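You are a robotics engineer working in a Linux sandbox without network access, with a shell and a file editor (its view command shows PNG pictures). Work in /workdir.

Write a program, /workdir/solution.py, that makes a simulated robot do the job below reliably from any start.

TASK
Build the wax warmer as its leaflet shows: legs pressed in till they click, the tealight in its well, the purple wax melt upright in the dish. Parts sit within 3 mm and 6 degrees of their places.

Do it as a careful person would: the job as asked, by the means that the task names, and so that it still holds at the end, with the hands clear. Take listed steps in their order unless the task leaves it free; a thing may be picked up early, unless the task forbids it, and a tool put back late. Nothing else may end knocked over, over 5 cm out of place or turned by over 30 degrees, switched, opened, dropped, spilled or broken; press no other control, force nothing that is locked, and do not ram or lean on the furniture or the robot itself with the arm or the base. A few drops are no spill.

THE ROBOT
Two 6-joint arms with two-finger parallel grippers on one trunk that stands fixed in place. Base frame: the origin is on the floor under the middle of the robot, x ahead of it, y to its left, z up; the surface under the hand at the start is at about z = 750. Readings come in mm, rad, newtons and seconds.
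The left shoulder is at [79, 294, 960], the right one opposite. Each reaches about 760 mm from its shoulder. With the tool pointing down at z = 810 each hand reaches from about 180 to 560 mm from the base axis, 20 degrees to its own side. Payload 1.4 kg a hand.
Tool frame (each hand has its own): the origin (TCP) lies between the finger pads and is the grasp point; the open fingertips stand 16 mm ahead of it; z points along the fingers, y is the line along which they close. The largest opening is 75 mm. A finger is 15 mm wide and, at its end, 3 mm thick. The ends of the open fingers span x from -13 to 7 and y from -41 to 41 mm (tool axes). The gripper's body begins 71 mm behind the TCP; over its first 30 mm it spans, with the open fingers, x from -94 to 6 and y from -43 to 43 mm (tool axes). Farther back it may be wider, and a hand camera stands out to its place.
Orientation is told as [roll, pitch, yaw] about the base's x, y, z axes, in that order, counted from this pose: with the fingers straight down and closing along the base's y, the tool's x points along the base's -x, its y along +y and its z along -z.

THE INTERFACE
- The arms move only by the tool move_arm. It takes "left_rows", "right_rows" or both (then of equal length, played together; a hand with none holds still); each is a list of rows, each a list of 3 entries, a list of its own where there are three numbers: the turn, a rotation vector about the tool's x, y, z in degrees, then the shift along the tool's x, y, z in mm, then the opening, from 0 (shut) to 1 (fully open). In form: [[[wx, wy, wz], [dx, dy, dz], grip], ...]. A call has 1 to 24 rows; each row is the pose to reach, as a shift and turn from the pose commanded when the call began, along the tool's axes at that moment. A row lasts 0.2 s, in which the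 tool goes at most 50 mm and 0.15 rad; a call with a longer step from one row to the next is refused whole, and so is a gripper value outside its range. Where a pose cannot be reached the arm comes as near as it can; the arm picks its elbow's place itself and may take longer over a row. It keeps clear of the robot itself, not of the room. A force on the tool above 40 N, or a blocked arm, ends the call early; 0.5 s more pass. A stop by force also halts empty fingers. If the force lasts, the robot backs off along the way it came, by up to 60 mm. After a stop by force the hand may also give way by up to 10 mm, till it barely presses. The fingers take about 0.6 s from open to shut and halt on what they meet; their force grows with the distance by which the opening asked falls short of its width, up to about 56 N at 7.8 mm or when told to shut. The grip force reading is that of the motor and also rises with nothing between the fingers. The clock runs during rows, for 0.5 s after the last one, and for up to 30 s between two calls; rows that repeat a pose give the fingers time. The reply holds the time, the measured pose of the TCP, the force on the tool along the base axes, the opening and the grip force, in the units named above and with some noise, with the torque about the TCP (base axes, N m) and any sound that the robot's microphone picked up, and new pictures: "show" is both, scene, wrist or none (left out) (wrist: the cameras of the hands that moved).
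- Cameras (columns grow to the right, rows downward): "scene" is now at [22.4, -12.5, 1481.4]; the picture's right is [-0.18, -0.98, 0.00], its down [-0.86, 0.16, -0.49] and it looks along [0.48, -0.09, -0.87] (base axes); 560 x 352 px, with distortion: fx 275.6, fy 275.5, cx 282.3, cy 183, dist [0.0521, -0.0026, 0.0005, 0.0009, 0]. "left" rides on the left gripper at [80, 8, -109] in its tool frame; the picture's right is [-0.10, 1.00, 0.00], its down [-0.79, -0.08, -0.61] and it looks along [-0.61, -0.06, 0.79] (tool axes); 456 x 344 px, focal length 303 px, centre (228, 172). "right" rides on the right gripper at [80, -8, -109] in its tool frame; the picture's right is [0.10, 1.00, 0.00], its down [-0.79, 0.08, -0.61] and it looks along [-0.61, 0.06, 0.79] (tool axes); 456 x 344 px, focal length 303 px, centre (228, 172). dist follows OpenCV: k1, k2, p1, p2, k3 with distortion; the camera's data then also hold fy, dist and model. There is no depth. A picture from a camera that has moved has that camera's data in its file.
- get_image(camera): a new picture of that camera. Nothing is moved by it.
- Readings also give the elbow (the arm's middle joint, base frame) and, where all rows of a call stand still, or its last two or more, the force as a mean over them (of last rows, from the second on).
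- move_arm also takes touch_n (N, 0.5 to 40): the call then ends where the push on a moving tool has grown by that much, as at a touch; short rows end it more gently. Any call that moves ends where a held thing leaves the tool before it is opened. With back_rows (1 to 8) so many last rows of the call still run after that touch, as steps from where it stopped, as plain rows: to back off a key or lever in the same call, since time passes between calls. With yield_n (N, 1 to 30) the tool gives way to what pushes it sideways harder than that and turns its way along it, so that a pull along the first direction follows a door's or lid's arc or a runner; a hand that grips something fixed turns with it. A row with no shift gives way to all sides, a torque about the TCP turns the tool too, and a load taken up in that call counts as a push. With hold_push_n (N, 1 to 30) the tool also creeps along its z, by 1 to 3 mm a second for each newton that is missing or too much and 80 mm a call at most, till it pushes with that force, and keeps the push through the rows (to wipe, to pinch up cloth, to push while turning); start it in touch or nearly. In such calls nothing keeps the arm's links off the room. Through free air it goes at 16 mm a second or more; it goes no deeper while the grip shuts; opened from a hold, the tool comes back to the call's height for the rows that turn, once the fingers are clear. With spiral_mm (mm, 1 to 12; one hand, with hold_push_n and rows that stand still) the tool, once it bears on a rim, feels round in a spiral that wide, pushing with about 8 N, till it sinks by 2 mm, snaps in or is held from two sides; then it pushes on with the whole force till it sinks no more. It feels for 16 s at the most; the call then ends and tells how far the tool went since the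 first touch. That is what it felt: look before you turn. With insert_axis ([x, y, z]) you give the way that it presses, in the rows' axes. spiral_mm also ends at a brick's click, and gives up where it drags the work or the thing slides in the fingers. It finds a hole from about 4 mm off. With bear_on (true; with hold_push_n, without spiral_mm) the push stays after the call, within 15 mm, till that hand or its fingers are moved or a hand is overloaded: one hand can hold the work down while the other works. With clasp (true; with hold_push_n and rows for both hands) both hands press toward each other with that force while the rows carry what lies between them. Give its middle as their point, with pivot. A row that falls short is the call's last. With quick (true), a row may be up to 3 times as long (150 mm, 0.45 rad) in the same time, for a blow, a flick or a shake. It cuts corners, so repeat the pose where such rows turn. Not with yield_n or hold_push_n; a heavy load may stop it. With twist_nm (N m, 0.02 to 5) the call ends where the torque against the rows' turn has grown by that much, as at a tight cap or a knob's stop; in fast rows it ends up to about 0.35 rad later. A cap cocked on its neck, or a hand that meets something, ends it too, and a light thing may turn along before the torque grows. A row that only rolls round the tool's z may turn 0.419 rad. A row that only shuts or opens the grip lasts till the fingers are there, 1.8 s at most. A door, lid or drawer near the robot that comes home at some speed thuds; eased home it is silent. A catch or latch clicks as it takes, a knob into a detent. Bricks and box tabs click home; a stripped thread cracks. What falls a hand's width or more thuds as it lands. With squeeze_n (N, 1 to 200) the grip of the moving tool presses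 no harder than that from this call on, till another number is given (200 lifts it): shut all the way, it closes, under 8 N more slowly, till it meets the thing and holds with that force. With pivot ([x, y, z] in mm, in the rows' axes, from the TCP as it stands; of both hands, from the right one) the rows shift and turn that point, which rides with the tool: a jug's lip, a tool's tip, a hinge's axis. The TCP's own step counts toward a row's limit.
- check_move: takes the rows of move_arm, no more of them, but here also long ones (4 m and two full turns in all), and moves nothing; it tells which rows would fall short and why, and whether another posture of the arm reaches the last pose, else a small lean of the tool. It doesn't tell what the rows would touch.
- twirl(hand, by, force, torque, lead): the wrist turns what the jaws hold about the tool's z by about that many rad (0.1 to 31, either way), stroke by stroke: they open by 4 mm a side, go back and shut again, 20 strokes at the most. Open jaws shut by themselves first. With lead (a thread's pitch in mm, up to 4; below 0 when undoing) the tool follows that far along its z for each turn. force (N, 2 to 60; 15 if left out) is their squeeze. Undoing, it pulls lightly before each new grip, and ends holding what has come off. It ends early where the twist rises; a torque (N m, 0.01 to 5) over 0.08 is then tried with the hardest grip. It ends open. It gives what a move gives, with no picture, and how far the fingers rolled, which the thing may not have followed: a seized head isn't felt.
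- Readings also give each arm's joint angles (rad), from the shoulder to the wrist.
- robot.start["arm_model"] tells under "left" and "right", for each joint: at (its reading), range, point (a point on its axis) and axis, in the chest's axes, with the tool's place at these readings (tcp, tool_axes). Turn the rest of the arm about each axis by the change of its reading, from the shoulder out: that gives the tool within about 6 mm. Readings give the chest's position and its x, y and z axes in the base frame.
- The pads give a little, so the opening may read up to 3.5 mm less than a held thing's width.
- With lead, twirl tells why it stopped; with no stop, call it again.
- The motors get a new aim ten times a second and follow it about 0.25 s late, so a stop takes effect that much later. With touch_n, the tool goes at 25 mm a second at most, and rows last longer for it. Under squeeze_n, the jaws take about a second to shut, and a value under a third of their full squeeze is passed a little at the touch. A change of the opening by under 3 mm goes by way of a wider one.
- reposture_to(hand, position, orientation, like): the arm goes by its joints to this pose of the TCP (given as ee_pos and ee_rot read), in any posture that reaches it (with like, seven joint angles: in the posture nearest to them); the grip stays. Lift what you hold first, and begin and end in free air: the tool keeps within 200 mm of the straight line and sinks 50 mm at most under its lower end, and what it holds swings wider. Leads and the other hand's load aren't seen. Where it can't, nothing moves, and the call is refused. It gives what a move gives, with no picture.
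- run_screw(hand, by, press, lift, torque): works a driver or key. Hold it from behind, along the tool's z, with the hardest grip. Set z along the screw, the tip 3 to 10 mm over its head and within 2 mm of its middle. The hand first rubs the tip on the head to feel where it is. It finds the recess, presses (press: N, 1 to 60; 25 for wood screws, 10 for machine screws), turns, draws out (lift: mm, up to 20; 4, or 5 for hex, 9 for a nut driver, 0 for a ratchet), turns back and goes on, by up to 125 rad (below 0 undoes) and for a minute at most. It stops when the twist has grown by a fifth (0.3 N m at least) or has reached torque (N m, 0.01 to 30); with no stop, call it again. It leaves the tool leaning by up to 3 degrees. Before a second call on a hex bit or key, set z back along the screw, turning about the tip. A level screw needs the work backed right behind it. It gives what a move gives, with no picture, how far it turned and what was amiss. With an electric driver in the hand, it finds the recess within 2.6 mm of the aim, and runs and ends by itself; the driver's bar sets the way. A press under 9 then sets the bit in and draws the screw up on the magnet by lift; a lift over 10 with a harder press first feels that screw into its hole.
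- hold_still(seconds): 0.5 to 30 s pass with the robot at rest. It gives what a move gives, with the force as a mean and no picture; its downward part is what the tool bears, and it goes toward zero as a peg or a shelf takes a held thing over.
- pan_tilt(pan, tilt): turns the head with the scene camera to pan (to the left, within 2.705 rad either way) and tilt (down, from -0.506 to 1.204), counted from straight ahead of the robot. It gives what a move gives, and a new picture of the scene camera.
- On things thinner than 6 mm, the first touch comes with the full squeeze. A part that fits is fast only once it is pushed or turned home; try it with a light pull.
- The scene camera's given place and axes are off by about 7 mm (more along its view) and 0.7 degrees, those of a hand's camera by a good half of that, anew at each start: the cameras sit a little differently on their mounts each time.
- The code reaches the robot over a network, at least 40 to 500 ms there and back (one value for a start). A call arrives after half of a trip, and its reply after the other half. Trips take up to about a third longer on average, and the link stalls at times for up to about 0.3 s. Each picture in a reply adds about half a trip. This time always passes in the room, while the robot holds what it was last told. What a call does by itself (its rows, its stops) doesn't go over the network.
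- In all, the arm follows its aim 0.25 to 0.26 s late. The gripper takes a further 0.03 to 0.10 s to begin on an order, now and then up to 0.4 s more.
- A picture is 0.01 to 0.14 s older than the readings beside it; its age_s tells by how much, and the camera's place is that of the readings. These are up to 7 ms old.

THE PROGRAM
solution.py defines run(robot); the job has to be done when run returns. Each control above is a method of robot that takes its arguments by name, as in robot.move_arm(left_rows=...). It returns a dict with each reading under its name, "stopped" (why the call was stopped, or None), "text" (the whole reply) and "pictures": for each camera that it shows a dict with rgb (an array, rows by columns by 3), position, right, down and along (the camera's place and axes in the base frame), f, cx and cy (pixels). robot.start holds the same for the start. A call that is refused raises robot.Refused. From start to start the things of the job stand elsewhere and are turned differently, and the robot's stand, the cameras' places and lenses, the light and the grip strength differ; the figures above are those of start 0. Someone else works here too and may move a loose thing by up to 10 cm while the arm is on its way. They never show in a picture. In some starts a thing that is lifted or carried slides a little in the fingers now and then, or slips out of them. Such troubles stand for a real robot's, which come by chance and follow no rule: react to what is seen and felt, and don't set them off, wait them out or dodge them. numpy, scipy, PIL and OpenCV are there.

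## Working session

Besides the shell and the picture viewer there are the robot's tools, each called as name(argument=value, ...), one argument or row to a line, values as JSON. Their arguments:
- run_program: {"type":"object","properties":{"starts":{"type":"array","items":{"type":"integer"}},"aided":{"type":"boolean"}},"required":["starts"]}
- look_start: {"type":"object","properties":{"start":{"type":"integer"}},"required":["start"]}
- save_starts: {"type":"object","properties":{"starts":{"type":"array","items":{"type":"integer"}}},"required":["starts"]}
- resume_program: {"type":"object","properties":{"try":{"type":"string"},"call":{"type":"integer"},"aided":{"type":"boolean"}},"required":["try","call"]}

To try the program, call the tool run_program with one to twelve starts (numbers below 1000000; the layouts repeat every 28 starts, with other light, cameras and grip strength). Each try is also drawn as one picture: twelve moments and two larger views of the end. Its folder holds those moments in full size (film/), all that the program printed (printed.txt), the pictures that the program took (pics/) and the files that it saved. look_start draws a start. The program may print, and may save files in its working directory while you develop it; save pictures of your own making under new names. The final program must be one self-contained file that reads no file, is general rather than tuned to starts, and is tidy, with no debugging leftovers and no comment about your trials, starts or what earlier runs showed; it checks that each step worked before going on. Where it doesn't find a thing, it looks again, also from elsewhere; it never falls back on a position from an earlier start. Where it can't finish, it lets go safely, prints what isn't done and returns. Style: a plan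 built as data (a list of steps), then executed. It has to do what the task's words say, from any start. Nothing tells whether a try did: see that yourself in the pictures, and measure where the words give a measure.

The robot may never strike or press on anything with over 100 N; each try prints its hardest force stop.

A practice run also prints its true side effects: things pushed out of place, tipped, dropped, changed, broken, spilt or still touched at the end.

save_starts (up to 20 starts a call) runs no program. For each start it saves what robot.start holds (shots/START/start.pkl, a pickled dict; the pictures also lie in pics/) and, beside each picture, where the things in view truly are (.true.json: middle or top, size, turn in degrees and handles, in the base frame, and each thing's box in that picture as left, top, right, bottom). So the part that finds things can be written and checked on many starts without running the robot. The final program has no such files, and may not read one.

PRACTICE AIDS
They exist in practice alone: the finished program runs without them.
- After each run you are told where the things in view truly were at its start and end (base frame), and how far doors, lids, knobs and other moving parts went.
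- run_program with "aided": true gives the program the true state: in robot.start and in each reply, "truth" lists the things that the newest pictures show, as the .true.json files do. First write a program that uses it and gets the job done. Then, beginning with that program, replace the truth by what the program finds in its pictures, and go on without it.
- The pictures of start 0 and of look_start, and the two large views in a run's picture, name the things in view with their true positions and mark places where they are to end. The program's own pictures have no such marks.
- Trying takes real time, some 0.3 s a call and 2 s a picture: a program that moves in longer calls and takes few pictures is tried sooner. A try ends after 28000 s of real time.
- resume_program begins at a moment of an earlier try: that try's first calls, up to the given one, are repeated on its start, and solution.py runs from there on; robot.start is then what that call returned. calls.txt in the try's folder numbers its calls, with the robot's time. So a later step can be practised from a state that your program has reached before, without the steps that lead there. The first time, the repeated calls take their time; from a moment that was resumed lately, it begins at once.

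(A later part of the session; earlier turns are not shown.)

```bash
        level, foot = raised(arm.pose(), -self.offset(step)[2]), step.part.relative()[:3, 3]
        short = lambda: max(self.offset(step)[2], 0)
        clicks = self.link.clicks
        if not self.entered(step):
            arm.follow(arm.line(raised(level, step.depth - 5 if step.clicks else -1)), 3.0)
        arm.press(raised(level, max(short() - 3, -1)), foot, step.push)
        for force in PRESSES if step.clicks else ():
            if self.link.clicks > clicks or (force > 9 and short() > step.depth - 2):
                break
            arm.press(raised(level, max(short() - 2, 0)), foot, force)
        arm.press(raised(level, short() - 1), foot, 0)
        return self.link.clicks > clicks

    def release(self, arm, support):
        part, arm.held = arm.held, None
        part.attach(support)
        arm.set_opening(min(part.shape.grip.width + (8 if part is self.melt else 14), FULL_OPENING))
        top = part.middle()[2] + part.shape.height / 2
        arm.fly(arm.line(raised(arm.pose(), 14)), 6.0)
        arm.fly([above(arm, arm.pose(), max(top + 40 - arm.pose()[2, 3], 15))], 15.0)

    def verify(self, step, arm):
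        """Look at the part now that it is let go."""
        part = step.part
        if part in self.mounted:
            return part.put(step.support, step.seat, [0.01, 0.01, 0, 0.3, 0.3, 0.3])
        part.loosen([0.03, 0.03, 0.03, 1.0, 1.0, 1.0])
        if self.look([arm, self.other(arm)], [part])[1]:
            part.lost = True
            raise Mishap(f'cannot see the {part.shape.name} where it was put')

    def accept(self, step):
        """The part sits in its place; there it lies flat."""
        T = invert(step.support.pose()) @ step.part.pose()
        step.part.put(step.support, frame(rz(yaw_of(T)), (*T[:2, 3], step.seat[2, 3])), [0.003, 0.003, 0.01, 0.5, 0.5, 0.3])
        self.mounted.append(step.part)

    # the whole

    def mount(self, step):
        self.survey([self.base])
        self.inspect(self.base)
        step = self.complete(step)
        part = step.part
        if not part.known:
            homes = [(self.block, slot) for slot in self.vacant(self.block, SLOTS, part)] if part.shape is LEG else []
            homes += [(self.rest, seat_at(0, 0, 14))] * (part is self.ring) + [(step.support, step.seat)]
            self.find(part, homes)
        for _ in range(5):
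            if part in self.mounted:
                return
            if not isinstance(part.parent, Arm):
                if not step.clicks and self.seated(step):
                    return self.accept(step)
                self.park()
                self.inspect(part)
            arm, hold, move = self.next_move(step)
            if hold is not None:
                self.pick(part, arm, hold)
            self.place(move, arm)
            self.verify(move, arm)
        raise Mishap(f'the {part.shape.name} does not sit in its place')

    def prepare(self):
        self.survey(self.untouched)
        self.calibrate()

    def back_off(self):
        """Take the hands straight up from whatever they were at; a leg that sticks in the base stays there."""
        for arm in self.arms:
            part = arm.held
            if part and not arm.holds():
                part.attach(None)
                part.lost, arm.held = True, None
            elif part and part.shape is LEG and self.base.distance(apply(part.pose(), 2 * UP)) < 0:
                self.release(arm, self.base)
            if arm.grip == 0 and not arm.held:
                arm.set_opening(min(arm.width + 14, FULL_OPENING))
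            if self.room(arm).clearance(arm.joints(), arm.width) < 25 or arm.pose()[2, 3] < TABLE + 150:
                lifts = [above(arm, arm.pose(), height) for height in (15, 35, 70)]
                arm.fly([q for q in lifts if q is not None] or [arm.joints()], 15.0)

    def persist(self, action, *arguments):
        """Try something until it works; the last mishap is passed on."""
        for attempt in range(ATTEMPTS):
            try:
                if attempt:
                    self.back_off()
                return action(*arguments)
            except Mishap as mishap:
                if attempt == ATTEMPTS - 1:
                    raise
                print(f'{mishap}; trying again')

    def withdraw(self):
        """Put down whatever is held, and take the hands away."""
        for arm in self.arms:
            if arm.held:
                stops = self.stops(arm.held)
                self.place(min(stops, key=lambda stop: self.carry_costs(stop, arm)[0].min()), arm)
        self.park()

    def build(self):
        steps = self.plan()
        try:
            for arm in self.arms:
                Picture(self.link.robot.start['pictures'][arm.side], arm.camera, []).fit(arm)
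            self.persist(self.prepare)
            for step in steps:
                self.persist(self.mount, step)
        except Mishap as mishap:
            print(f'giving up: {mishap}')
            print('not done: ' + '; '.join(step.name for step in steps[len(self.mounted):]))
        try:
            self.back_off()
            self.persist(self.withdraw)
        except Mishap as mishap:
            print(f'the hands are not clear: {mishap}')


def run(robot):
    Job(robot).build()
E
python3 - <<'E'
import sys; sys.path.insert(0,'/workdir')
from ed import *
sub('f', "solids=(), must_see=None):", "solids, must_see):")
sub('f', "                    if must_see is not None:\n                        cost += 70 * hidden(apply(T, mount[:3, 3]), must_see, solids).mean()",
 "                    if len(must_see):\n                        cost += 70 * hidden(apply(T, mount[:3, 3]), np.array(must_see), solids).mean()")
span('dev/tail.py', "JOB = [None]", "_mi = Mishap", '''JOB = [None]; STEP = [None]; FOCUS = []; INR = [0]
def hook(cls, name, before=None, after=None):
    old = getattr(cls, name)
    def new(self, *a, **k):
        c = before(self, *a, **k) if before else None
        r = old(self, *a, **k)
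        if after: after(self, r, c, *a, **k)
        return r
    setattr(cls, name, new)
def nm(b): return b.side if isinstance(b, Arm) else b.shape.name
class Note:
    def __init__(s, p): s.n, s.name, s.log, s.marks = p.n, p.name, p.log, p.marks
    def __str__(s): return f'  pic #{s.n} {s.name} ' + ' '.join(s.log)
def _pic(self, r, c, *a, **k):
    self.n = len(REC)-1; self.name = a[1].parent.side[0] if a[1].parent else 's'; self.log = []; self.marks = []
    DBG.append(Note(self))
hook(Picture, '__init__', after=_pic)
def _snd(self, r, c, *a, **k):
    lag = self.command-self.reading
    if abs(lag).max() > 0.025: DBG[-1] = str(DBG[-1]) + ' lag ' + str(np.round(1000*lag).astype(int))
hook(Arm, 'send', after=_snd)
def _fit0(self, body, *a, **k):
    return invert(self.camera.pose()) @ body.pose()
def _fit(self, r, c, body, *a, **k):
    if not r or INR[0]: return
    o = self.outline(body)
    if len(o.pixels) < 5: return
    off, found = self.find_edges(o, o.pixels, 2)
    good = found & (abs(off) < 1.1); sure = o.sure; d = np.linalg.norm((invert(self.camera.pose()) @ body.pose() - c)[:3, 3])
    if not FOCUS or body in FOCUS: self.log.append(f'{nm(body)[:5]}{"" if r > 0 else "!"}({len(off)} {100*good[sure].mean() if sure.any() else 0:.0f} d{d:.1f})')
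    self.marks.append((o.pixels, good, r > 0))
hook(Picture, 'fit', _fit0, _fit)
_weigh = weigh
def weigh(pictures, body, guesses):
    cs = [_fit0(p, body) for p in pictures]; INR[0] = 1; lost = body.lost
    r = _weigh(pictures, body, guesses); INR[0] = 0
    for p, c in zip(pictures, cs): _fit(p, r or -1, c, body)
    if lost: say(f'  WEIGH {nm(body)} merit {r:.1f} middle', body.middle(), 'tilt %.0f' % (tilt_of(body.pose())/DEG), 'dir %.0f' % (np.arctan2(body.pose()[1, 2], body.pose()[0, 2])/DEG), 'on', body.parent and nm(body.parent), f'cpu {time.process_time():.0f}')
    return r
hook(Picture, 'search', after=lambda self, r, c, mark, *a, **k: self.log.append(f'[{mark.colour} {r[0]:.2f}]'))
for _n in ('survey', 'calibrate', 'pick', 'place', 'release', 'find', 'back_off'):
    hook(Job, _n, lambda self, *a, _n=_n, **k: say(_n, f'cpu {time.process_time():.0f}'))
hook(Job, 'identify', lambda self, part, spot, homes: say('identify at', spot[:3, 3], round(yaw_of(spot)/DEG)))
def _look(self, r, c, arms, focus=()):
    FOCUS.clear(); st = STEP[0]
    for th in focus:
        if st and th is st.part and (isinstance(th.parent, Arm) or th.parent is st.support):
            o = invert(self.seat_pose(st)) @ th.pose()
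            say('  =', 'off', self.offset(st), 'tilt %.1f' % (tilt_of(o)/DEG), *(('yaw %.1f' % wrap(yaw_of(o)/DEG, 120),) if th is self.ring else ()), *(('in hand', th.relative()[:3, 3], '%.1f' % (np.arctan2(th.relative()[0, 2], -th.relative()[2, 2])/DEG)) if isinstance(th.parent, Arm) else ()))
hook(Job, 'look', lambda self, arms, focus=(): FOCUS.__setitem__(slice(None), focus), after=_look)
def _nm(self, g, c, step):
    if g[1] is None: say('GRASP held', g[2].name, self.seat_pose(g[2])[:3, 3]); return
    H = step.part.pose() @ g[1]
    say('GRASP', g[2].name, g[0].side, 'pitch', round(np.arctan2(g[1][2, 0], -g[1][2, 2])/DEG * -1), 'h %.0f' % g[1][2, 3], 'head', round(heading_of(H)/DEG), 'q', np.round(g[0].inverse(H), 1), 'to', self.seat_pose(g[2])[:3, 3], f'cpu {time.process_time():.0f}')
hook(Job, 'next_move', after=_nm)
hook(Job, 'place', lambda self, step, arm: STEP.__setitem__(0, step))
hook(Job, '__init__', lambda self, *a: JOB.__setitem__(0, self))
''')
sub('mk.sh', '[a-g]_', '[a-h]_')
E
./mk.sh; wc -l core.py
```

```text
1618 core.py
```

run_program(
  starts=[4,5],
  aided=true,
)

```text
start 4: the program ran to its end; ended at 1083 s after 468 calls; force stops 0; side effects: none; picture: runs/021_start4/film.png
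truly, at the start (base frame, mm): warmer base middle [496.0, -43.0, 761.0], turned -55.0 degrees; beeswax tealight middle [296.0, -179.0, 758.0], turned -114.0 degrees; dish ring middle [279.0, 126.0, 768.0], turned -96.0 degrees; warmer dish middle [317.0, -94.0, 763.0], turned -114.0 degrees; wax melt middle [323.0, -295.0, 762.0], turned -177.0 degrees; warmer leg middle [472.0, 196.0, 810.0], turned 102.0 degrees; warmer leg middle [483.0, 147.0, 810.0], turned 102.0 degrees; warmer leg middle [493.0, 98.0, 810.0], turned 102.0 degrees; pin block middle [180.0, 520.0, 767.0], turned -90.0 degrees; ball mould leaflet middle [388.0, 660.0, 883.0], turned -90.0 degrees; clamp ring middle [50.0, 535.0, 767.0], turned 90.0 degrees; wax warmer leaflet middle [494.0, -360.0, 883.0], turned -90.0 degrees; ring rest middle [279.0, 126.0, 757.0], turned -116.0 degrees; leg block middle [483.0, 147.0, 761.0], turned -78.0 degrees
truly, at the end (base frame, mm): warmer base middle [496.0, -43.0, 761.0], turned -55.0 degrees; beeswax tealight middle [496.0, -42.0, 775.0], turned -91.0 degrees; dish ring middle [496.0, -43.0, 851.0], turned -55.0 degrees; warmer dish middle [498.0, -44.0, 854.0], turned -128.0 degrees; wax melt middle [496.0, -44.0, 858.0], turned -153.0 degrees; warmer leg middle [459.0, -26.0, 810.0], turned 74.0 degrees; warmer leg middle [499.0, -84.0, 810.0], turned -33.0 degrees; warmer leg middle [530.0, -20.0, 810.0], turned 58.0 degrees; wick pin middle [179.0, 521.0, 807.0], turned 90.0 degrees; pin block middle [180.0, 520.0, 767.0], turned -90.0 degrees; ball mould leaflet middle [388.0, 660.0, 883.0], turned -90.0 degrees; mould tube middle [212.0, -827.0, 809.0], turned 90.0 degrees; mould tube middle [268.0, -827.0, 809.0], turned 90.0 degrees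; wax warmer leaflet middle [494.0, -360.0, 883.0], turned -90.0 degrees; mould tube middle [212.0, -883.0, 809.0], turned 90.0 degrees; mould tube middle [268.0, -883.0, 809.0], turned 90.0 degrees
the left arm was stopped in row 5 (left hand): the held thing left the tool; the commanded pose is now the measured one; trying again
the right arm was stopped in row 5 (right hand): the held thing left the tool; the commanded pose is now the measured one; trying again

start 5: the program ran to its end; ended at 882 s after 414 calls; force stops 0; side effects: none; picture: runs/021_start5/film.png
truly, at the start (base frame, mm): warmer base middle [477.0, -95.0, 761.0], turned -113.0 degrees; beeswax tealight middle [361.0, -135.0, 758.0], turned 104.0 degrees; dish ring middle [368.0, 95.0, 768.0], turned -79.0 degrees; warmer dish middle [366.0, -313.0, 763.0], turned 11.0 degrees; wax melt middle [554.0, 58.0, 762.0], turned 133.0 degrees; warmer leg middle [479.0, 154.0, 810.0], turned 87.0 degrees; warmer leg middle [476.0, 104.0, 810.0], turned 87.0 degrees; warmer leg middle [474.0, 54.0, 810.0], turned 87.0 degrees; ring rest middle [368.0, 95.0, 757.0], turned -99.0 degrees; leg block middle [476.0, 104.0, 761.0], turned -93.0 degrees; wax warmer leaflet middle [525.0, -405.0, 883.0], turned -91.0 degrees; wick pin middle [229.0, 471.0, 807.0], turned 90.0 degrees; pin block middle [230.0, 470.0, 767.0], turned -90.0 degrees
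truly, at the end (base frame, mm): warmer base middle [477.0, -95.0, 761.0], turned -113.0 degrees; beeswax tealight middle [477.0, -96.0, 775.0], turned 102.0 degrees; dish ring middle [478.0, -95.0, 851.0], turned -113.0 degrees; warmer dish middle [478.0, -94.0, 854.0], turned 41.0 degrees; wax melt middle [477.0, -92.0, 858.0], turned 120.0 degrees; warmer leg middle [444.0, -120.0, 810.0], turned 56.0 degrees; warmer leg middle [472.0, -54.0, 810.0], turned 57.0 degrees; wick pin middle [229.0, 471.0, 807.0], turned 90.0 degrees; pin block middle [230.0, 470.0, 767.0], turned -90.0 degrees; ball mould leaflet middle [438.0, 610.0, 883.0], turned -90.0 degrees; wax warmer leaflet middle [525.0, -405.0, 883.0], turned -91.0 degrees; mould tube middle [262.0, -877.0, 809.0], turned 90.0 degrees; mould tube middle [318.0, -877.0, 809.0], turned 90.0 degrees
```

```bash
cd /workdir && ls && wc -l src/*.py && cat src/h_job.py
```

```text
core.py
dbg.sh
dev
ed.py
mk.sh
mont.py
pics
runs
shots
show.py
solution.py
src
src_v1
start0
v
   86 src/a_geometry.py
  194 src/b_shapes.py
   91 src/c_belief.py
  249 src/d_arm.py
  276 src/e_vision.py
  154 src/f_plan.py
  216 src/g_scene.py
  352 src/h_job.py
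 1618 total
# ---------------------------------------------------------------- the job

# The part goes to `seat` in the support's axes (in the room's, with no support), sinking `depth` from where it
# could first touch, and is pushed there with `push` newtons; one that `clicks` is then pressed home.
Step = namedtuple('Step', 'name part support seat depth push clicks', defaults=[False])

PRESSES = (9, 12, 17, 23, 30)
ATTEMPTS = 7


def seat_at(x, y, z):
    return frame(position=(x, y, z))


class Job(Scene):
    def __init__(self, robot):
        super().__init__(robot)
        self.mounted = []

    def plan(self):
        return [Step('tealight in its well', self.tealight, self.base, seat_at(0, 0, 17), 5, 3),
                Step('first leg pressed in', None, self.base, None, 11, 6, True),
                Step('second leg pressed in', None, self.base, None, 11, 6, True),
                Step('third leg pressed in', None, self.base, None, 11, 6, True),
                Step('ring on the legs', self.ring, self.base, seat_at(0, 0, 97), 12, 2),
                Step('dish in the ring', self.dish, self.ring, seat_at(0, 0, -6), 14, 1.5),
                Step('melt in the dish', self.melt, self.dish, seat_at(0, 0, 5), 21, 0)]

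    def complete(self, step):
        """Fill in which leg goes next and into which hole: the nearest leg into the farthest free hole."""
        if step.part is not None:
            return step
        away = lambda T: np.linalg.norm(T[:2, 3])
        leg = min((leg for leg in self.legs if leg not in self.mounted),
                  key=lambda leg: (leg.known and leg.parent is self.block, away(leg.pose())))
        holes = self.vacant(self.base, [seat_at(*hole, 11) for hole in HOLES], leg)
        return step._replace(part=leg, seat=max(holes, key=lambda hole: away(self.base.pose() @ hole)))

    def vacant(self, support, holes, leg):
        taken = [other.relative() for other in self.legs if other is not leg and other.parent is support]
        return [hole for hole in holes if all(np.linalg.norm((T - hole)[:2, 3]) > 20 for T in taken)]

    def seat_pose(self, step):
        T = step.seat if step.support is None else step.support.pose() @ step.seat
        if step.support is self.dish:
            T[:2, 3] = (T[:2, 3] + self.base.pose()[:2, 3]) / 2
        return T

    def offset(self, step):
        return (step.part.pose() - self.seat_pose(step))[:3, 3]

    def entered(self, step):
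        """Whether a leg is far enough in its hole to stick there."""
        offset = self.offset(step)
        return step.clicks and offset[2] < step.depth - 2.5 and np.linalg.norm(offset[:2]) < 3 and self.upright(step)

    def upright(self, step):
        return tilt_of(invert(self.seat_pose(step)) @ step.part.pose()) < 5 * DEG

    def seated(self, step):
        return np.linalg.norm(self.offset(step)) < 2.4 and self.upright(step)

    # choosing a grasp

    def stops(self, part):
        """Places to put a part down and take it anew: its block, or free spots on the table."""
        stops, shape, spots = [], part.shape, []
        if shape is LEG:
            stops += [Step('leg put back', part, self.block, slot, 11, 2) for slot in self.vacant(self.block, SLOTS, part)]
        grid = self.leaflet.pose()[:3, 3] + list(product(range(-230, -60, 20), range(0, 640, 20), [10]))
        free = np.min([thing.distance(grid) for thing in self.things() if thing is not part], 0)
        free -= 0.1 * abs(grid[:, 0] - 330)
        for i in np.argsort(-free):
            if free[i] > max(shape.radius, shape.height / 2) + 12 and len(spots) < 4:
                if all(np.linalg.norm(grid[i] - spot) > 110 for spot in spots):
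                    spots.append(grid[i])
        for spot, (tilt, height) in product(spots, shape.rests[:2]):
            for heading in np.arange(0, 360 if tilt else 1, 30) * DEG:
                seat = shape.lying(heading, tilt, np.r_[spot[:2], TABLE + height])
                stops.append(Step(f'{shape.name} put down', part, None, seat, 4, 1))
        return stops

    def grasp_costs(self, part, T, holds, width=None):
        """The cost of each hold with each arm for a part at T; the spins that come to the same are pooled."""
        slack = 0.5 if tilt_of(T) < 0.1 else 5.0
        width = width or opening_for(part.shape, T)
        costs = np.array([self.room(arm).hold_costs(part, T @ holds, width, slack) for arm in self.arms])
        return costs.reshape(2, len(holds), 3 if part.shape.keyed else len(SPINS), -1)

    def carry_costs(self, step, arm):
        """The cost of bringing the held part to a seat, for each spin of it."""
        spins = SPINS[::12] if step.part.shape.keyed and step.support else SPINS
        hands = self.seat_pose(step) @ spins @ invert(step.part.relative())
        return self.room(arm).hold_costs(step.part, hands, arm.width + 8, 3.0), hands

    def next_move(self, step):
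        """The arm and hold for the part, and where it goes with them: to its seat, or to a stop on the way."""
        part, (holds, pitches) = step.part, hold_poses(step.part.shape.grip)
        carrier = part.parent if isinstance(part.parent, Arm) else None
        if carrier and (self.entered(step) or self.carry_costs(step, carrier)[0].min() < np.inf):
            return carrier, None, step
        seat, usable = self.seat_pose(step), (pitches >= -65) & (pitches <= -15)
        goal = self.grasp_costs(part, seat, holds * usable[:, None, None, None], part.shape.grip.width + 8).min(2)
        goal += (0.7 * abs(pitches + 24) + 1.5 * np.maximum(-pitches - 35, 0) + 0.5 * holds[:, 0, 2, 3])[:, None]
        picks = None if carrier else self.grasp_costs(part, part.pose(), holds)
        if carrier or np.isinf(picks.min(2) + goal).all():
            stops = self.stops(part)
            costs = np.array([goal] + [self.grasp_costs(part, self.seat_pose(stop), holds).min(2) for stop in stops])
            flat = costs.reshape(len(costs), -1)
            links, left = (flat[:, None] + flat).min(2) + 100, np.r_[0, np.full(len(stops), np.inf)]
            for _ in range(3):
                left = np.minimum(left, (links + left).min(1))
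            if carrier:
                totals = [self.carry_costs(stop, carrier)[0].min() + min(more, 1e4) for stop, more in zip(stops, left[1:])]
                if min(totals, default=np.inf) == np.inf:
                    raise Mishap(f'cannot put the {part.shape.name} down')
                return carrier, None, stops[np.argmin(totals)]
            best = ((flat + picks.min(2).ravel()).min(1) + left).argmin()
            step, goal = ([step] + stops)[best], costs[best] + left[best]
        totals = (picks + goal[:, :, None]).reshape(2, *holds.shape[:2])
        if totals.min() == np.inf:
            raise Mishap(f'no hand can bring the {part.shape.name} to its place')
        side, kind, spin = np.unravel_index(totals.argmin(), totals.shape)
        return self.arms[side], holds[kind, spin], step

    # taking a part

    def pick(self, part, arm, hold):
        grip, planned = part.shape.grip, part.pose()
        opening = opening_for(part.shape, planned)
        tip_gap = self.room(arm).grip_gaps(arm.reach(planned @ hold), opening, part)[1]
        hand = lambda gap: raised(part.pose() @ hold, gap + max(0.7 - tip_gap, 0))

        def check():
            if self.look([arm], [part])[1] or np.linalg.norm((part.pose() - planned)[:3, 3]) > 15:
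                self.disturb(part)
                part.lost = True
                raise Mishap(f'the {part.shape.name} is not where it was')

        arm.set_opening(opening)
        self.travel(arm, above(arm, hand(0), 85))
        check()
        arm.feel(arm.line(hand(33)), 20.0)
        check()
        arm.settle(hand(20), ANCHOR, 1.0)
        check()
        arm.follow(arm.line(hand(0)), 6.0)
        check()
        arm.set_opening(0, squeeze_n=grip.squeeze)
        self.disturb(part)
        if not grip.width - 6 < arm.width < grip.width + 3:
            part.lost = True
            raise Mishap(f'the fingers missed the {part.shape.name}')
        self.take_hold(arm, part)

    def take_hold(self, arm, part):
        """The part now rides with the hand, centred and squared by the fingers."""
        T, offset = invert(arm.pose()) @ part.pose(), part.shape.grip.offset
        along = apply(invert(T), ANCHOR)[2] * UP
        R = rotation(np.cross(T[:3, 2], unit(T[:3, 2] * [1, 0, 1]))) @ T[:3, :3]
        point = apply(T, along)
        point[1] = np.sign(point[1]) * offset
        part.put(arm, frame(R, point - R @ along), np.zeros(6))
        askew = 0.03 if offset else 0.008
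        part.loosen([askew, 0.025, askew, 1.2, 0.5, 1.2], arm.pose())
        arm.held = part
        self.belief.fade(arm.drift, 0.8, DRIFT)

    def check_hold(self, arm, *others, watched=False):
        """See that the part is still in the fingers, and how."""
        part = arm.held
        if arm.holds():
            part.loosen([0.002, 0.01, 0.003, 0.5, 0.05, 0.6], arm.pose())
            self.expect([arm, self.other(arm)][:1 + watched], *others, part)
        if not arm.holds():
            raise Mishap(f'the {part.shape.name} slipped out of the fingers')

    # placing a part

    def place(self, step, arm):
        anchors = [] if step.support is None else [self.block if step.support is self.block else self.base]
        if not self.entered(step):
            self.carry(step, arm)
        watched = bool(anchors) and self.watch(step, arm)
        check = lambda: self.check_hold(arm, *anchors, watched=watched)
        check()
        for _ in range(5):
            if not self.entered(step):
                arm.feel(arm.line(self.hand_pose(step, step.depth + 10)), 12.0)
                for _ in range(3):
                    arm.settle(self.hand_pose(step, step.depth + 3), step.part.relative()[:3, 3])
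                    check()
                    if np.linalg.norm(self.offset(step)[:2]) < (0.8 if anchors else 8):
                        break
            if self.sink(step, arm) and step.clicks:
                self.mounted.append(step.part)
                return self.release(arm, step.support)
            check()
            if not step.clicks and self.offset(step)[2] < (3 if anchors else 6):
                return self.release(arm, step.support)
        raise Mishap(f'the {step.part.shape.name} does not go into its place')

    def carry(self, step, arm):
        if self.room(arm).clearance(arm.joints(), arm.width) < 20:
            arm.fly(arm.line(raised(arm.pose(), 32)), 12.0)
        costs, hands = self.carry_costs(step, arm)
        if costs.min() == np.inf:
            raise Mishap(f'cannot bring the {step.part.shape.name} to its place as it is held')
        self.travel(arm, above(arm, hands[costs.argmin()], step.depth + 40))
        self.check_hold(arm)
        arm.feel(arm.line(self.hand_pose(step, step.depth + 20)), 12.0)

    def hand_pose(self, step, gap):
        """The pose of the hand that holds the part squarely over its seat."""
        seat = self.seat_pose(step)
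        spin = yaw_of(invert(seat) @ step.part.pose())
        if step.part.shape.keyed and step.support:
            spin -= wrap(spin, 120 * DEG)
        return raised(seat @ frame(rz(spin)) @ invert(step.part.relative()), gap)

    def watch(self, step, arm):
        """Bring the free hand's camera to where it sees the seat from the side."""
        watcher, seat, height = self.other(arm), self.seat_pose(step), step.part.shape.height
        target = apply(seat, 12 * UP)
        turn = wrap(heading_of(arm.pose()) - watcher.sign * 75 * DEG - watcher.heading_to(target))
        must_see = apply(seat, [(0, 0, z) for z in (height if height < 30 else 14, 28, 40)])
        return self.face(watcher, target, turn, -20, 245, must_see)

    def sink(self, step, arm):
        """Lower the part straight into its seat, push it, and ease off. Tells whether it clicked."""
        level, foot = raised(arm.pose(), -self.offset(step)[2]), step.part.relative()[:3, 3]
        short = lambda: max(self.offset(step)[2], 0)
        clicks = self.link.clicks
        if not self.entered(step):
            arm.follow(arm.line(raised(level, step.depth - 5 if step.clicks else -1)), 3.0)
        arm.press(raised(level, max(short() - 3, -1)), foot, step.push)
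        for force in PRESSES if step.clicks else ():
            if self.link.clicks > clicks or (force > 9 and short() > step.depth - 2):
                break
            arm.press(raised(level, max(short() - 2, 0)), foot, force)
        arm.press(raised(level, short() - 1), foot, 0)
        return self.link.clicks > clicks

    def release(self, arm, support):
        part, arm.held = arm.held, None
        part.attach(support)
        arm.set_opening(min(part.shape.grip.width + (8 if part is self.melt else 14), FULL_OPENING))
        top = part.middle()[2] + part.shape.height / 2
        arm.fly(arm.line(raised(arm.pose(), 14)), 6.0)
        arm.fly([above(arm, arm.pose(), max(top + 40 - arm.pose()[2, 3], 15))], 15.0)

    def verify(self, step, arm):
        """Look at the part now that it is let go."""
        part = step.part
        if part in self.mounted:
            return part.put(step.support, step.seat, [0.01, 0.01, 0, 0.3, 0.3, 0.3])
        part.loosen([0.03, 0.03, 0.03, 1.0, 1.0, 1.0])
        if self.look([arm, self.other(arm)], [part])[1]:
            part.lost = True
            raise Mishap(f'cannot see the {part.shape.name} where it was put')

    def accept(self, step):
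        """The part sits in its place; there it lies flat."""
        T = invert(step.support.pose()) @ step.part.pose()
        step.part.put(step.support, frame(rz(yaw_of(T)), (*T[:2, 3], step.seat[2, 3])), [0.003, 0.003, 0.01, 0.5, 0.5, 0.3])
        self.mounted.append(step.part)

    # the whole

    def mount(self, step):
        self.survey([self.base])
        self.inspect(self.base)
        step = self.complete(step)
        part = step.part
        if not part.known:
            homes = [(self.block, slot) for slot in self.vacant(self.block, SLOTS, part)] if part.shape is LEG else []
            homes += [(self.rest, seat_at(0, 0, 14))] * (part is self.ring) + [(step.support, step.seat)]
            self.find(part, homes)
        for _ in range(5):
            if part in self.mounted:
                return
            if not isinstance(part.parent, Arm):
                if not step.clicks and self.seated(step):
                    return self.accept(step)
                self.park()
                self.inspect(part)
            arm, hold, move = self.next_move(step)
            if hold is not None:
                self.pick(part, arm, hold)
            self.place(move, arm)
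            self.verify(move, arm)
        raise Mishap(f'the {part.shape.name} does not sit in its place')

    def prepare(self):
        self.survey(self.untouched)
        self.calibrate()

    def back_off(self):
        """Take the hands straight up from whatever they were at; a leg that sticks in the base stays there."""
        for arm in self.arms:
            part = arm.held
            if part and not arm.holds():
                part.attach(None)
                part.lost, arm.held = True, None
            elif part and part.shape is LEG and self.base.distance(apply(part.pose(), 2 * UP)) < 0:
                self.release(arm, self.base)
            if arm.grip == 0 and not arm.held:
                arm.set_opening(min(arm.width + 14, FULL_OPENING))
            if self.room(arm).clearance(arm.joints(), arm.width) < 25 or arm.pose()[2, 3] < TABLE + 150:
                lifts = [above(arm, arm.pose(), height) for height in (15, 35, 70)]
                arm.fly([q for q in lifts if q is not None] or [arm.joints()], 15.0)

    def persist(self, action, *arguments):
        """Try something until it works; the last mishap is passed on."""
        for attempt in range(ATTEMPTS):
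            try:
                if attempt:
                    self.back_off()
                return action(*arguments)
            except Mishap as mishap:
                if attempt == ATTEMPTS - 1:
                    raise
                print(f'{mishap}; trying again')

    def withdraw(self):
        """Put down whatever is held, and take the hands away."""
        for arm in self.arms:
            if arm.held:
                stops = self.stops(arm.held)
                self.place(min(stops, key=lambda stop: self.carry_costs(stop, arm)[0].min()), arm)
        self.park()

    def build(self):
        steps = self.plan()
        try:
            for arm in self.arms:
                Picture(self.link.robot.start['pictures'][arm.side], arm.camera, []).fit(arm)
            self.persist(self.prepare)
            for step in steps:
                self.persist(self.mount, step)
        except Mishap as mishap:
            print(f'giving up: {mishap}')
            print('not done: ' + '; '.join(step.name for step in steps[len(self.mounted):]))
        try:
            self.back_off()
            self.persist(self.withdraw)
        except Mishap as mishap:
            print(f'the hands are not clear: {mishap}')


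def run(robot):
    Job(robot).build()
```

```bash
cd /workdir && cat src/g_scene.py dev/tail.py
```

```text
# ---------------------------------------------------------------- the things on the table

SLOTS = [frame(position=(0, y, 11)) for y in (-50, 0, 50)]           # of the legs, in their block


class Scene:
    """The things on the table, and the ways to find them."""

    def __init__(self, robot):
        self.belief = belief = Belief()
        self.link = Link(robot, belief)
        self.arms = self.link.arms
        self.head = Body(belief, None, None, np.eye(4), [0.01, 0.01, 0.01, 6, 6, 8])
        self.ahead = self.gaze = tuple(robot.start['head pan, tilt'])
        self.untouched = [Body(belief, shape) for shape in (LEAFLET, BASE, BLOCK, RING, DISH, TEALIGHT, MELT)]
        self.leaflet, self.base, self.block, self.ring, self.dish, self.tealight, self.melt = self.untouched
        self.legs = [Body(belief, LEG, self.block, slot, [0.012, 0.012, 0, 1, 1, 0.4]) for slot in SLOTS]
        self.rest = Body(belief, REST, self.ring, frame(position=(0, 0, -14)))
        self.bodies = self.untouched + self.legs + [self.rest]

    def things(self):
        return [thing for thing in self.bodies if thing.known]

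    def other(self, arm):
        return self.arms[1 - self.arms.index(arm)]

    def room(self, arm):
        return Room(arm, self.other(arm), self.things(), self.leaflet)

    def wall(self):
        return self.leaflet.pose()[0, 3] + 97 if self.leaflet.known else np.inf

    def disturb(self, part):
        """The part is no longer as it was laid out."""
        if part in self.untouched:
            self.untouched.remove(part)
        if self.rest.parent is part:
            self.rest.attach(None)

    # moving about

    def travel(self, arm, goal):
        if abs(goal - arm.joints()).max() > 0.06:
            arm.fly(self.room(arm).route(goal))

    def park(self):
        """Take both arms out of the view; one may have to wait for the other."""
        first, second = sorted(self.arms, key=lambda arm: arm.held is not None)
        for turn, arm in enumerate((first, second, first)):
            try:
                if abs(arm.park - arm.joints()).max() > 0.2:
                    self.travel(arm, tucked(arm, arm.joints()))
                    self.travel(arm, arm.park)
            except Mishap:
                if turn:
                    raise

    def face(self, arm, target, turn=0, pitch=-20, distance=220, must_see=()):
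        """Bring a hand's camera to where it sees a point, if it can."""
        solids = [thing for thing in self.things() if not isinstance(thing.parent, Arm)]
        q = self.room(arm).vantage(target, arm.heading_to(target) + turn, pitch * DEG, distance, solids, must_see)
        if q is not None:
            arm.set_opening(FULL_OPENING)
            self.travel(arm, q)
        return q is not None

    # looking

    def picture(self, arm=None):
        name = arm.side if arm else 'scene'
        data = self.link.call('get_image', camera=name)['pictures'][name]
        if not arm:
            self.head.local = camera_pose(data)
        return Picture(data, arm.camera if arm else self.head, self.things() + self.arms)

    def look(self, arms, focus=()):
        """Correct the belief by the hands' pictures. Returns them, and the things in `focus` that were missed."""
        self.link.call('hold_still', seconds=0.5)
        pictures = [self.picture(arm) for arm in arms]
        missed = [thing for thing in focus if weigh(pictures, thing, shifts(thing)) <= 0]
        for picture, thing in product(pictures, self.things()):
            if thing in focus and thing not in missed and not thing.spin_known():
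                picture.fit_spin(thing)
            elif thing not in focus and thing not in (self.leaflet, self.rest):
                picture.track(thing)
        return pictures, missed

    def expect(self, arms, *things):
        for thing in self.look(arms, things)[1]:
            raise Mishap(f'the {thing.shape.name} is not where it was')

    def views(self):
        """Pictures of the table: straight ahead first, then from elsewhere."""
        for turn, nod in ((0, 0), (0.35, 0.1), (-0.35, 0.1), (0, -0.15)):
            self.park()
            gaze = (self.ahead[0] + turn, min(self.ahead[1] + nod, 1.2))
            if gaze != self.gaze:
                self.link.call('pan_tilt', pan=gaze[0], tilt=gaze[1])
                self.head.loosen([0.003, 0.003, 0.003, 1, 1, 1])
                self.gaze = gaze
            yield self.picture()
        for arm, swing in product([arm for arm in self.arms if not arm.held], (0.0, 0.5)):
            self.park()
            self.travel(arm, np.r_[swing, arm.park[1:]])
            yield self.picture(arm)

    def survey(self, needed):
        """Find the things that are laid out, or see that they are still where they were."""
        missing = self.untouched
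        for picture in self.views():
            missing = [thing for thing in missing if not self.locate(picture, thing)]
            if not any(thing in missing for thing in needed):
                return
        raise Mishap('cannot find the ' + ', the '.join(t.shape.name for t in needed if t in missing))

    def locate(self, picture, thing):
        """Find a standing thing in a picture of the table; the leaflet comes first."""
        if thing.known and (thing is self.leaflet or picture.fit(thing) > 0):
            return True
        if not (self.leaflet.known or thing is self.leaflet):
            return False
        score, T = picture.search(thing.shape.mark, self.wall(), [self.leaflet] * self.leaflet.known)
        if score < 0.4:
            return False
        if thing.known:
            if np.linalg.norm((T - thing.pose())[:2, 3]) < 10:
                return True
            if thing.shape.keyed:
                T[:3, :3] = rz(yaw_of(thing.pose()))
            elif (T[:3, 0] @ thing.pose()[:3, 0]) < 0:
                T = T @ frame(rz(np.pi))
        spin = 1.0 if thing.shape.keyed else 0.06 if len(thing.shape.mark.headings) > 1 else 0
        sigma = [0.002, 0.002, spin, 15, 15, 6 if thing is self.ring and thing.known else 0.3]
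        thing.put(None, raised(T, 14 * (thing is self.ring)), sigma)
        picture.solids = self.things() + self.arms
        picture.track(thing, search=False)
        return True

    def calibrate(self):
        """Learn each arm's errors from views of the base."""
        for arm in self.arms:
            for turn, pitch, distance in ((0, -15, 300), (30, -35, 260), (-30, -20, 240)):
                if self.face(arm, self.base.middle(), turn * DEG, pitch, distance):
                    self.expect([arm], self.base)
            self.park()

    def inspect(self, thing):
        """Look at a thing with three holes from close by until it is known how they lie."""
        target = apply(thing.pose(), thing.shape.height * UP)
        arms = sorted(self.arms, key=lambda arm: abs(np.linalg.norm(target - arm.shoulder) - 420))
        for distance, arm in product((220, 190), arms):
            if not thing.spin_known() and not arm.held and self.face(arm, target, 0, -12, distance):
                self.expect([arm], thing)
                self.park()
        if not thing.spin_known():
            raise Mishap(f'cannot see the holes of the {thing.shape.name}')

    # a part that has gone astray

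    def find(self, part, homes):
        """Search for a part, in its homes (support, pose) and wherever its colour shows, and see how it lies."""
        spots, tried, last = [support.pose() @ seat for support, seat in homes], [], part.middle()
        for picture in self.views():
            spots += self.sightings(picture, part)
            for spot in sorted(spots, key=lambda spot: np.linalg.norm(spot[:2, 3] - last[:2])):
                if all(np.linalg.norm(spot - old) > 15 for old in tried):
                    tried.append(spot)
                    if self.identify(part, spot, homes):
                        return self.park()
        raise Mishap(f'cannot find the {part.shape.name}')

    def sightings(self, picture, part):
        """Where the part's colour shows, on the table or on whatever the line of sight meets first."""
        mark, warm = part.shape.mark, (BLOCK, REST, LEG, TEALIGHT)
        alike = [thing for thing in self.things() if thing is self.leaflet or (part.shape in warm and thing.shape in warm)]
        score, T = picture.search(mark, self.wall(), alike, alone=False)
        if score < 0.25:
            return []
        point = T[:3, 3] + mark.height * UP
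        ray = point + np.arange(160, -1, -2)[:, None] * unit(picture.camera.pose()[:3, 3] - point)
        met = np.min([thing.distance(ray) for thing in self.things() if thing.shape is not LEG], 0) < 5
        return [frame(T[:3, :3], ray[met.argmax()] if met.any() else point)]

    def identify(self, part, spot, homes):
        point = spot[:3, 3]
        self.park()
        arms = sorted(self.arms, key=lambda arm: np.linalg.norm(point - arm.shoulder))
        arms = [arm for arm in arms if self.face(arm, point, must_see=[point + 10 * UP])]
        pictures = self.look(arms)[0]
        for picture in pictures:
            picture.solids.append(part)
        if weigh(pictures, part, self.guesses(part, spot, homes)) > 3:
            return True
        part.lost = True
        return False

    def guesses(self, part, spot, homes):
        """The ways in which a part may lie near a spot: at home, flat on the table, or leaning on something."""
        shape, point = part.shape, spot[:3, 3]
        spin = [0, 0, 1.0 * shape.keyed, 0, 0, 0]
        for support, seat in homes:
            if np.linalg.norm((support.pose() @ seat - spot)[:2, 3]) < 70:
                part.put(support, raised(seat, 2), np.add(spin, [0.05, 0.05, 0, 2, 2, 3]))
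                yield 1.0
        turns = 2 if shape is LEG else 10
        for (rest, height), lean, turn in product(shape.rests, (None, 0, 18, -18), range(turns)):
            tilt = rest + (lean or 0)
            if 0 <= tilt <= 180 and (tilt % 180 or not turn) and (not lean or shape is LEG or rest == 0):
                middle = np.r_[point[:2], TABLE + height] if lean is None else point
                part.put(None, shape.lying(yaw_of(spot) + 2 * np.pi * turn / turns, tilt, middle), spin)
                heading = 0.5 * turns ** 0.5 / 7 * bool(tilt % 180)
                sigma = [0.005, 0.005, heading, 9, 9, 0.3] if lean is None else [0.12, 0.12, heading, 9, 9, 9]
                part.loosen(sigma, frame(position=middle))
                yield 1.0 if lean is None else 0.0




# ======== development hooks (not part of the final program)
import pickle, time, traceback, zlib
DBG = []; REC = []; DRAW = {}
def say(*a): DBG.append(' '.join(str(x) for x in a))
np.set_printoptions(suppress=True, precision=1, linewidth=200)
class Spy:
    def __init__(s, robot): s.r = robot; s.start = robot.start; s.Refused = robot.Refused; REC.append(('start', None, robot.start))
    def __getattr__(s, name):
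        def f(**kw):
            try: r = getattr(s.r, name)(**kw)
            except s.r.Refused as e:
                REC.append((name, kw, str(e))); say('REFUSED', name, e); raise
            REC.append((name, kw, r))
            extra = [x for x in r['text'].split('\n') if x and not x.startswith(('left_', 'right_', 'chest', 'head', 'time', 'left joints', 'right joints', 'picture', 'truth', 'stops so far', 'stopped in'))]
            if name == 'move_arm':
                side = 'left' if 'left_rows' in kw else 'right'
                say(f'  #{len(REC)-1} {side[0]} n{len(kw[side+"_rows"])} p', np.array(r[side+'_ee_pos']), 'F', np.round(r[side+'_force']).astype(int), 'w', r[side+'_gripper_width'], r['stopped'] or '', extra or '')
            elif extra and extra != ['taken']: say('  #', len(REC)-1, name, extra)
            return r
        return f
JOB = [None]; STEP = [None]; FOCUS = []; INR = [0]
def hook(cls, name, before=None, after=None):
    old = getattr(cls, name)
    def new(self, *a, **k):
        c = before(self, *a, **k) if before else None
        r = old(self, *a, **k)
        if after: after(self, r, c, *a, **k)
        return r
    setattr(cls, name, new)
def nm(b): return b.side if isinstance(b, Arm) else b.shape.name
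class Note:
    def __init__(s, p): s.n, s.name, s.log, s.marks = p.n, p.name, p.log, p.marks
    def __str__(s): return f'  pic #{s.n} {s.name} ' + ' '.join(s.log)
def _pic(self, r, c, *a, **k):
    self.n = len(REC)-1; self.name = a[1].parent.side[0] if a[1].parent else 's'; self.log = []; self.marks = []
    DBG.append(Note(self))
hook(Picture, '__init__', after=_pic)
def _snd(self, r, c, *a, **k):
    lag = self.command-self.reading
    if abs(lag).max() > 0.025: DBG[-1] = str(DBG[-1]) + ' lag ' + str(np.round(1000*lag).astype(int))
hook(Arm, 'send', after=_snd)
def _fit0(self, body, *a, **k):
    return invert(self.camera.pose()) @ body.pose()
def _fit(self, r, c, body, *a, **k):
    if not r or INR[0]: return
    o = self.outline(body)
    if len(o.pixels) < 5: return
    off, found = self.find_edges(o, o.pixels, 2)
    good = found & (abs(off) < 1.1); sure = o.sure; d = np.linalg.norm((invert(self.camera.pose()) @ body.pose() - c)[:3, 3])
    if not FOCUS or body in FOCUS: self.log.append(f'{nm(body)[:5]}{"" if r > 0 else "!"}({len(off)} {100*good[sure].mean() if sure.any() else 0:.0f} d{d:.1f})')
    self.marks.append((o.pixels, good, r > 0))
hook(Picture, 'fit', _fit0, _fit)
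_weigh = weigh
def weigh(pictures, body, guesses):
    cs = [_fit0(p, body) for p in pictures]; INR[0] = 1; lost = body.lost
    r = _weigh(pictures, body, guesses); INR[0] = 0
    for p, c in zip(pictures, cs): _fit(p, r or -1, c, body)
    if lost: say(f'  WEIGH {nm(body)} merit {r:.1f} middle', body.middle(), 'tilt %.0f' % (tilt_of(body.pose())/DEG), 'dir %.0f' % (np.arctan2(body.pose()[1, 2], body.pose()[0, 2])/DEG), 'on', body.parent and nm(body.parent), f'cpu {time.process_time():.0f}')
    return r
hook(Picture, 'search', after=lambda self, r, c, mark, *a, **k: self.log.append(f'[{mark.colour} {r[0]:.2f}]'))
for _n in ('survey', 'calibrate', 'pick', 'place', 'release', 'find', 'back_off'):
    hook(Job, _n, lambda self, *a, _n=_n, **k: say(_n, f'cpu {time.process_time():.0f}'))
hook(Job, 'identify', lambda self, part, spot, homes: say('identify at', spot[:3, 3], round(yaw_of(spot)/DEG)))
def _look(self, r, c, arms, focus=()):
    FOCUS.clear(); st = STEP[0]
    for th in focus:
        if st and th is st.part and (isinstance(th.parent, Arm) or th.parent is st.support):
            o = invert(self.seat_pose(st)) @ th.pose()
            say('  =', 'off', self.offset(st), 'tilt %.1f' % (tilt_of(o)/DEG), *(('yaw %.1f' % wrap(yaw_of(o)/DEG, 120),) if th is self.ring else ()), *(('in hand', th.relative()[:3, 3], '%.1f' % (np.arctan2(th.relative()[0, 2], -th.relative()[2, 2])/DEG)) if isinstance(th.parent, Arm) else ()))
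hook(Job, 'look', lambda self, arms, focus=(): FOCUS.__setitem__(slice(None), focus), after=_look)
def _nm(self, g, c, step):
    if g[1] is None: say('GRASP held', g[2].name, self.seat_pose(g[2])[:3, 3]); return
    H = step.part.pose() @ g[1]
    say('GRASP', g[2].name, g[0].side, 'pitch', round(np.arctan2(g[1][2, 0], -g[1][2, 2])/DEG * -1), 'h %.0f' % g[1][2, 3], 'head', round(heading_of(H)/DEG), 'q', np.round(g[0].inverse(H), 1), 'to', self.seat_pose(g[2])[:3, 3], f'cpu {time.process_time():.0f}')
hook(Job, 'next_move', after=_nm)
hook(Job, 'place', lambda self, step, arm: STEP.__setitem__(0, step))
hook(Job, '__init__', lambda self, *a: JOB.__setitem__(0, self))
_mi = Mishap.__init__
def _m(self, *a): say('MISHAP', *a); _mi(self, *a)
Mishap.__init__ = _m
_run = run
def finish():
    job = JOB[0]
    if job:
        for th in job.things(): say('END', nm(th), th.pose()[:3, 3], round(yaw_of(th.pose())/DEG), 'tilt %.1f' % (tilt_of(th.pose())/DEG))
    open('dbg.txt', 'w').write('\n'.join(str(x) for x in DBG) + '\n')
def run(robot):
    try: _run(Spy(robot))
    except Exception:
        say(traceback.format_exc()); print(traceback.format_exc()[-90:])
    finish()
    for name, kw, r in REC:
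        if isinstance(r, dict):
            for c in r['pictures'].values():
                if not isinstance(c['rgb'], bytes): c['rgb'] = cv2.imencode('.png', np.ascontiguousarray(c['rgb']))[1].tobytes()
    pickle.dump((REC, [(n.n, n.name, n.marks) for n in DBG if isinstance(n, Note)]), open('rec.pkl', 'wb'))
```

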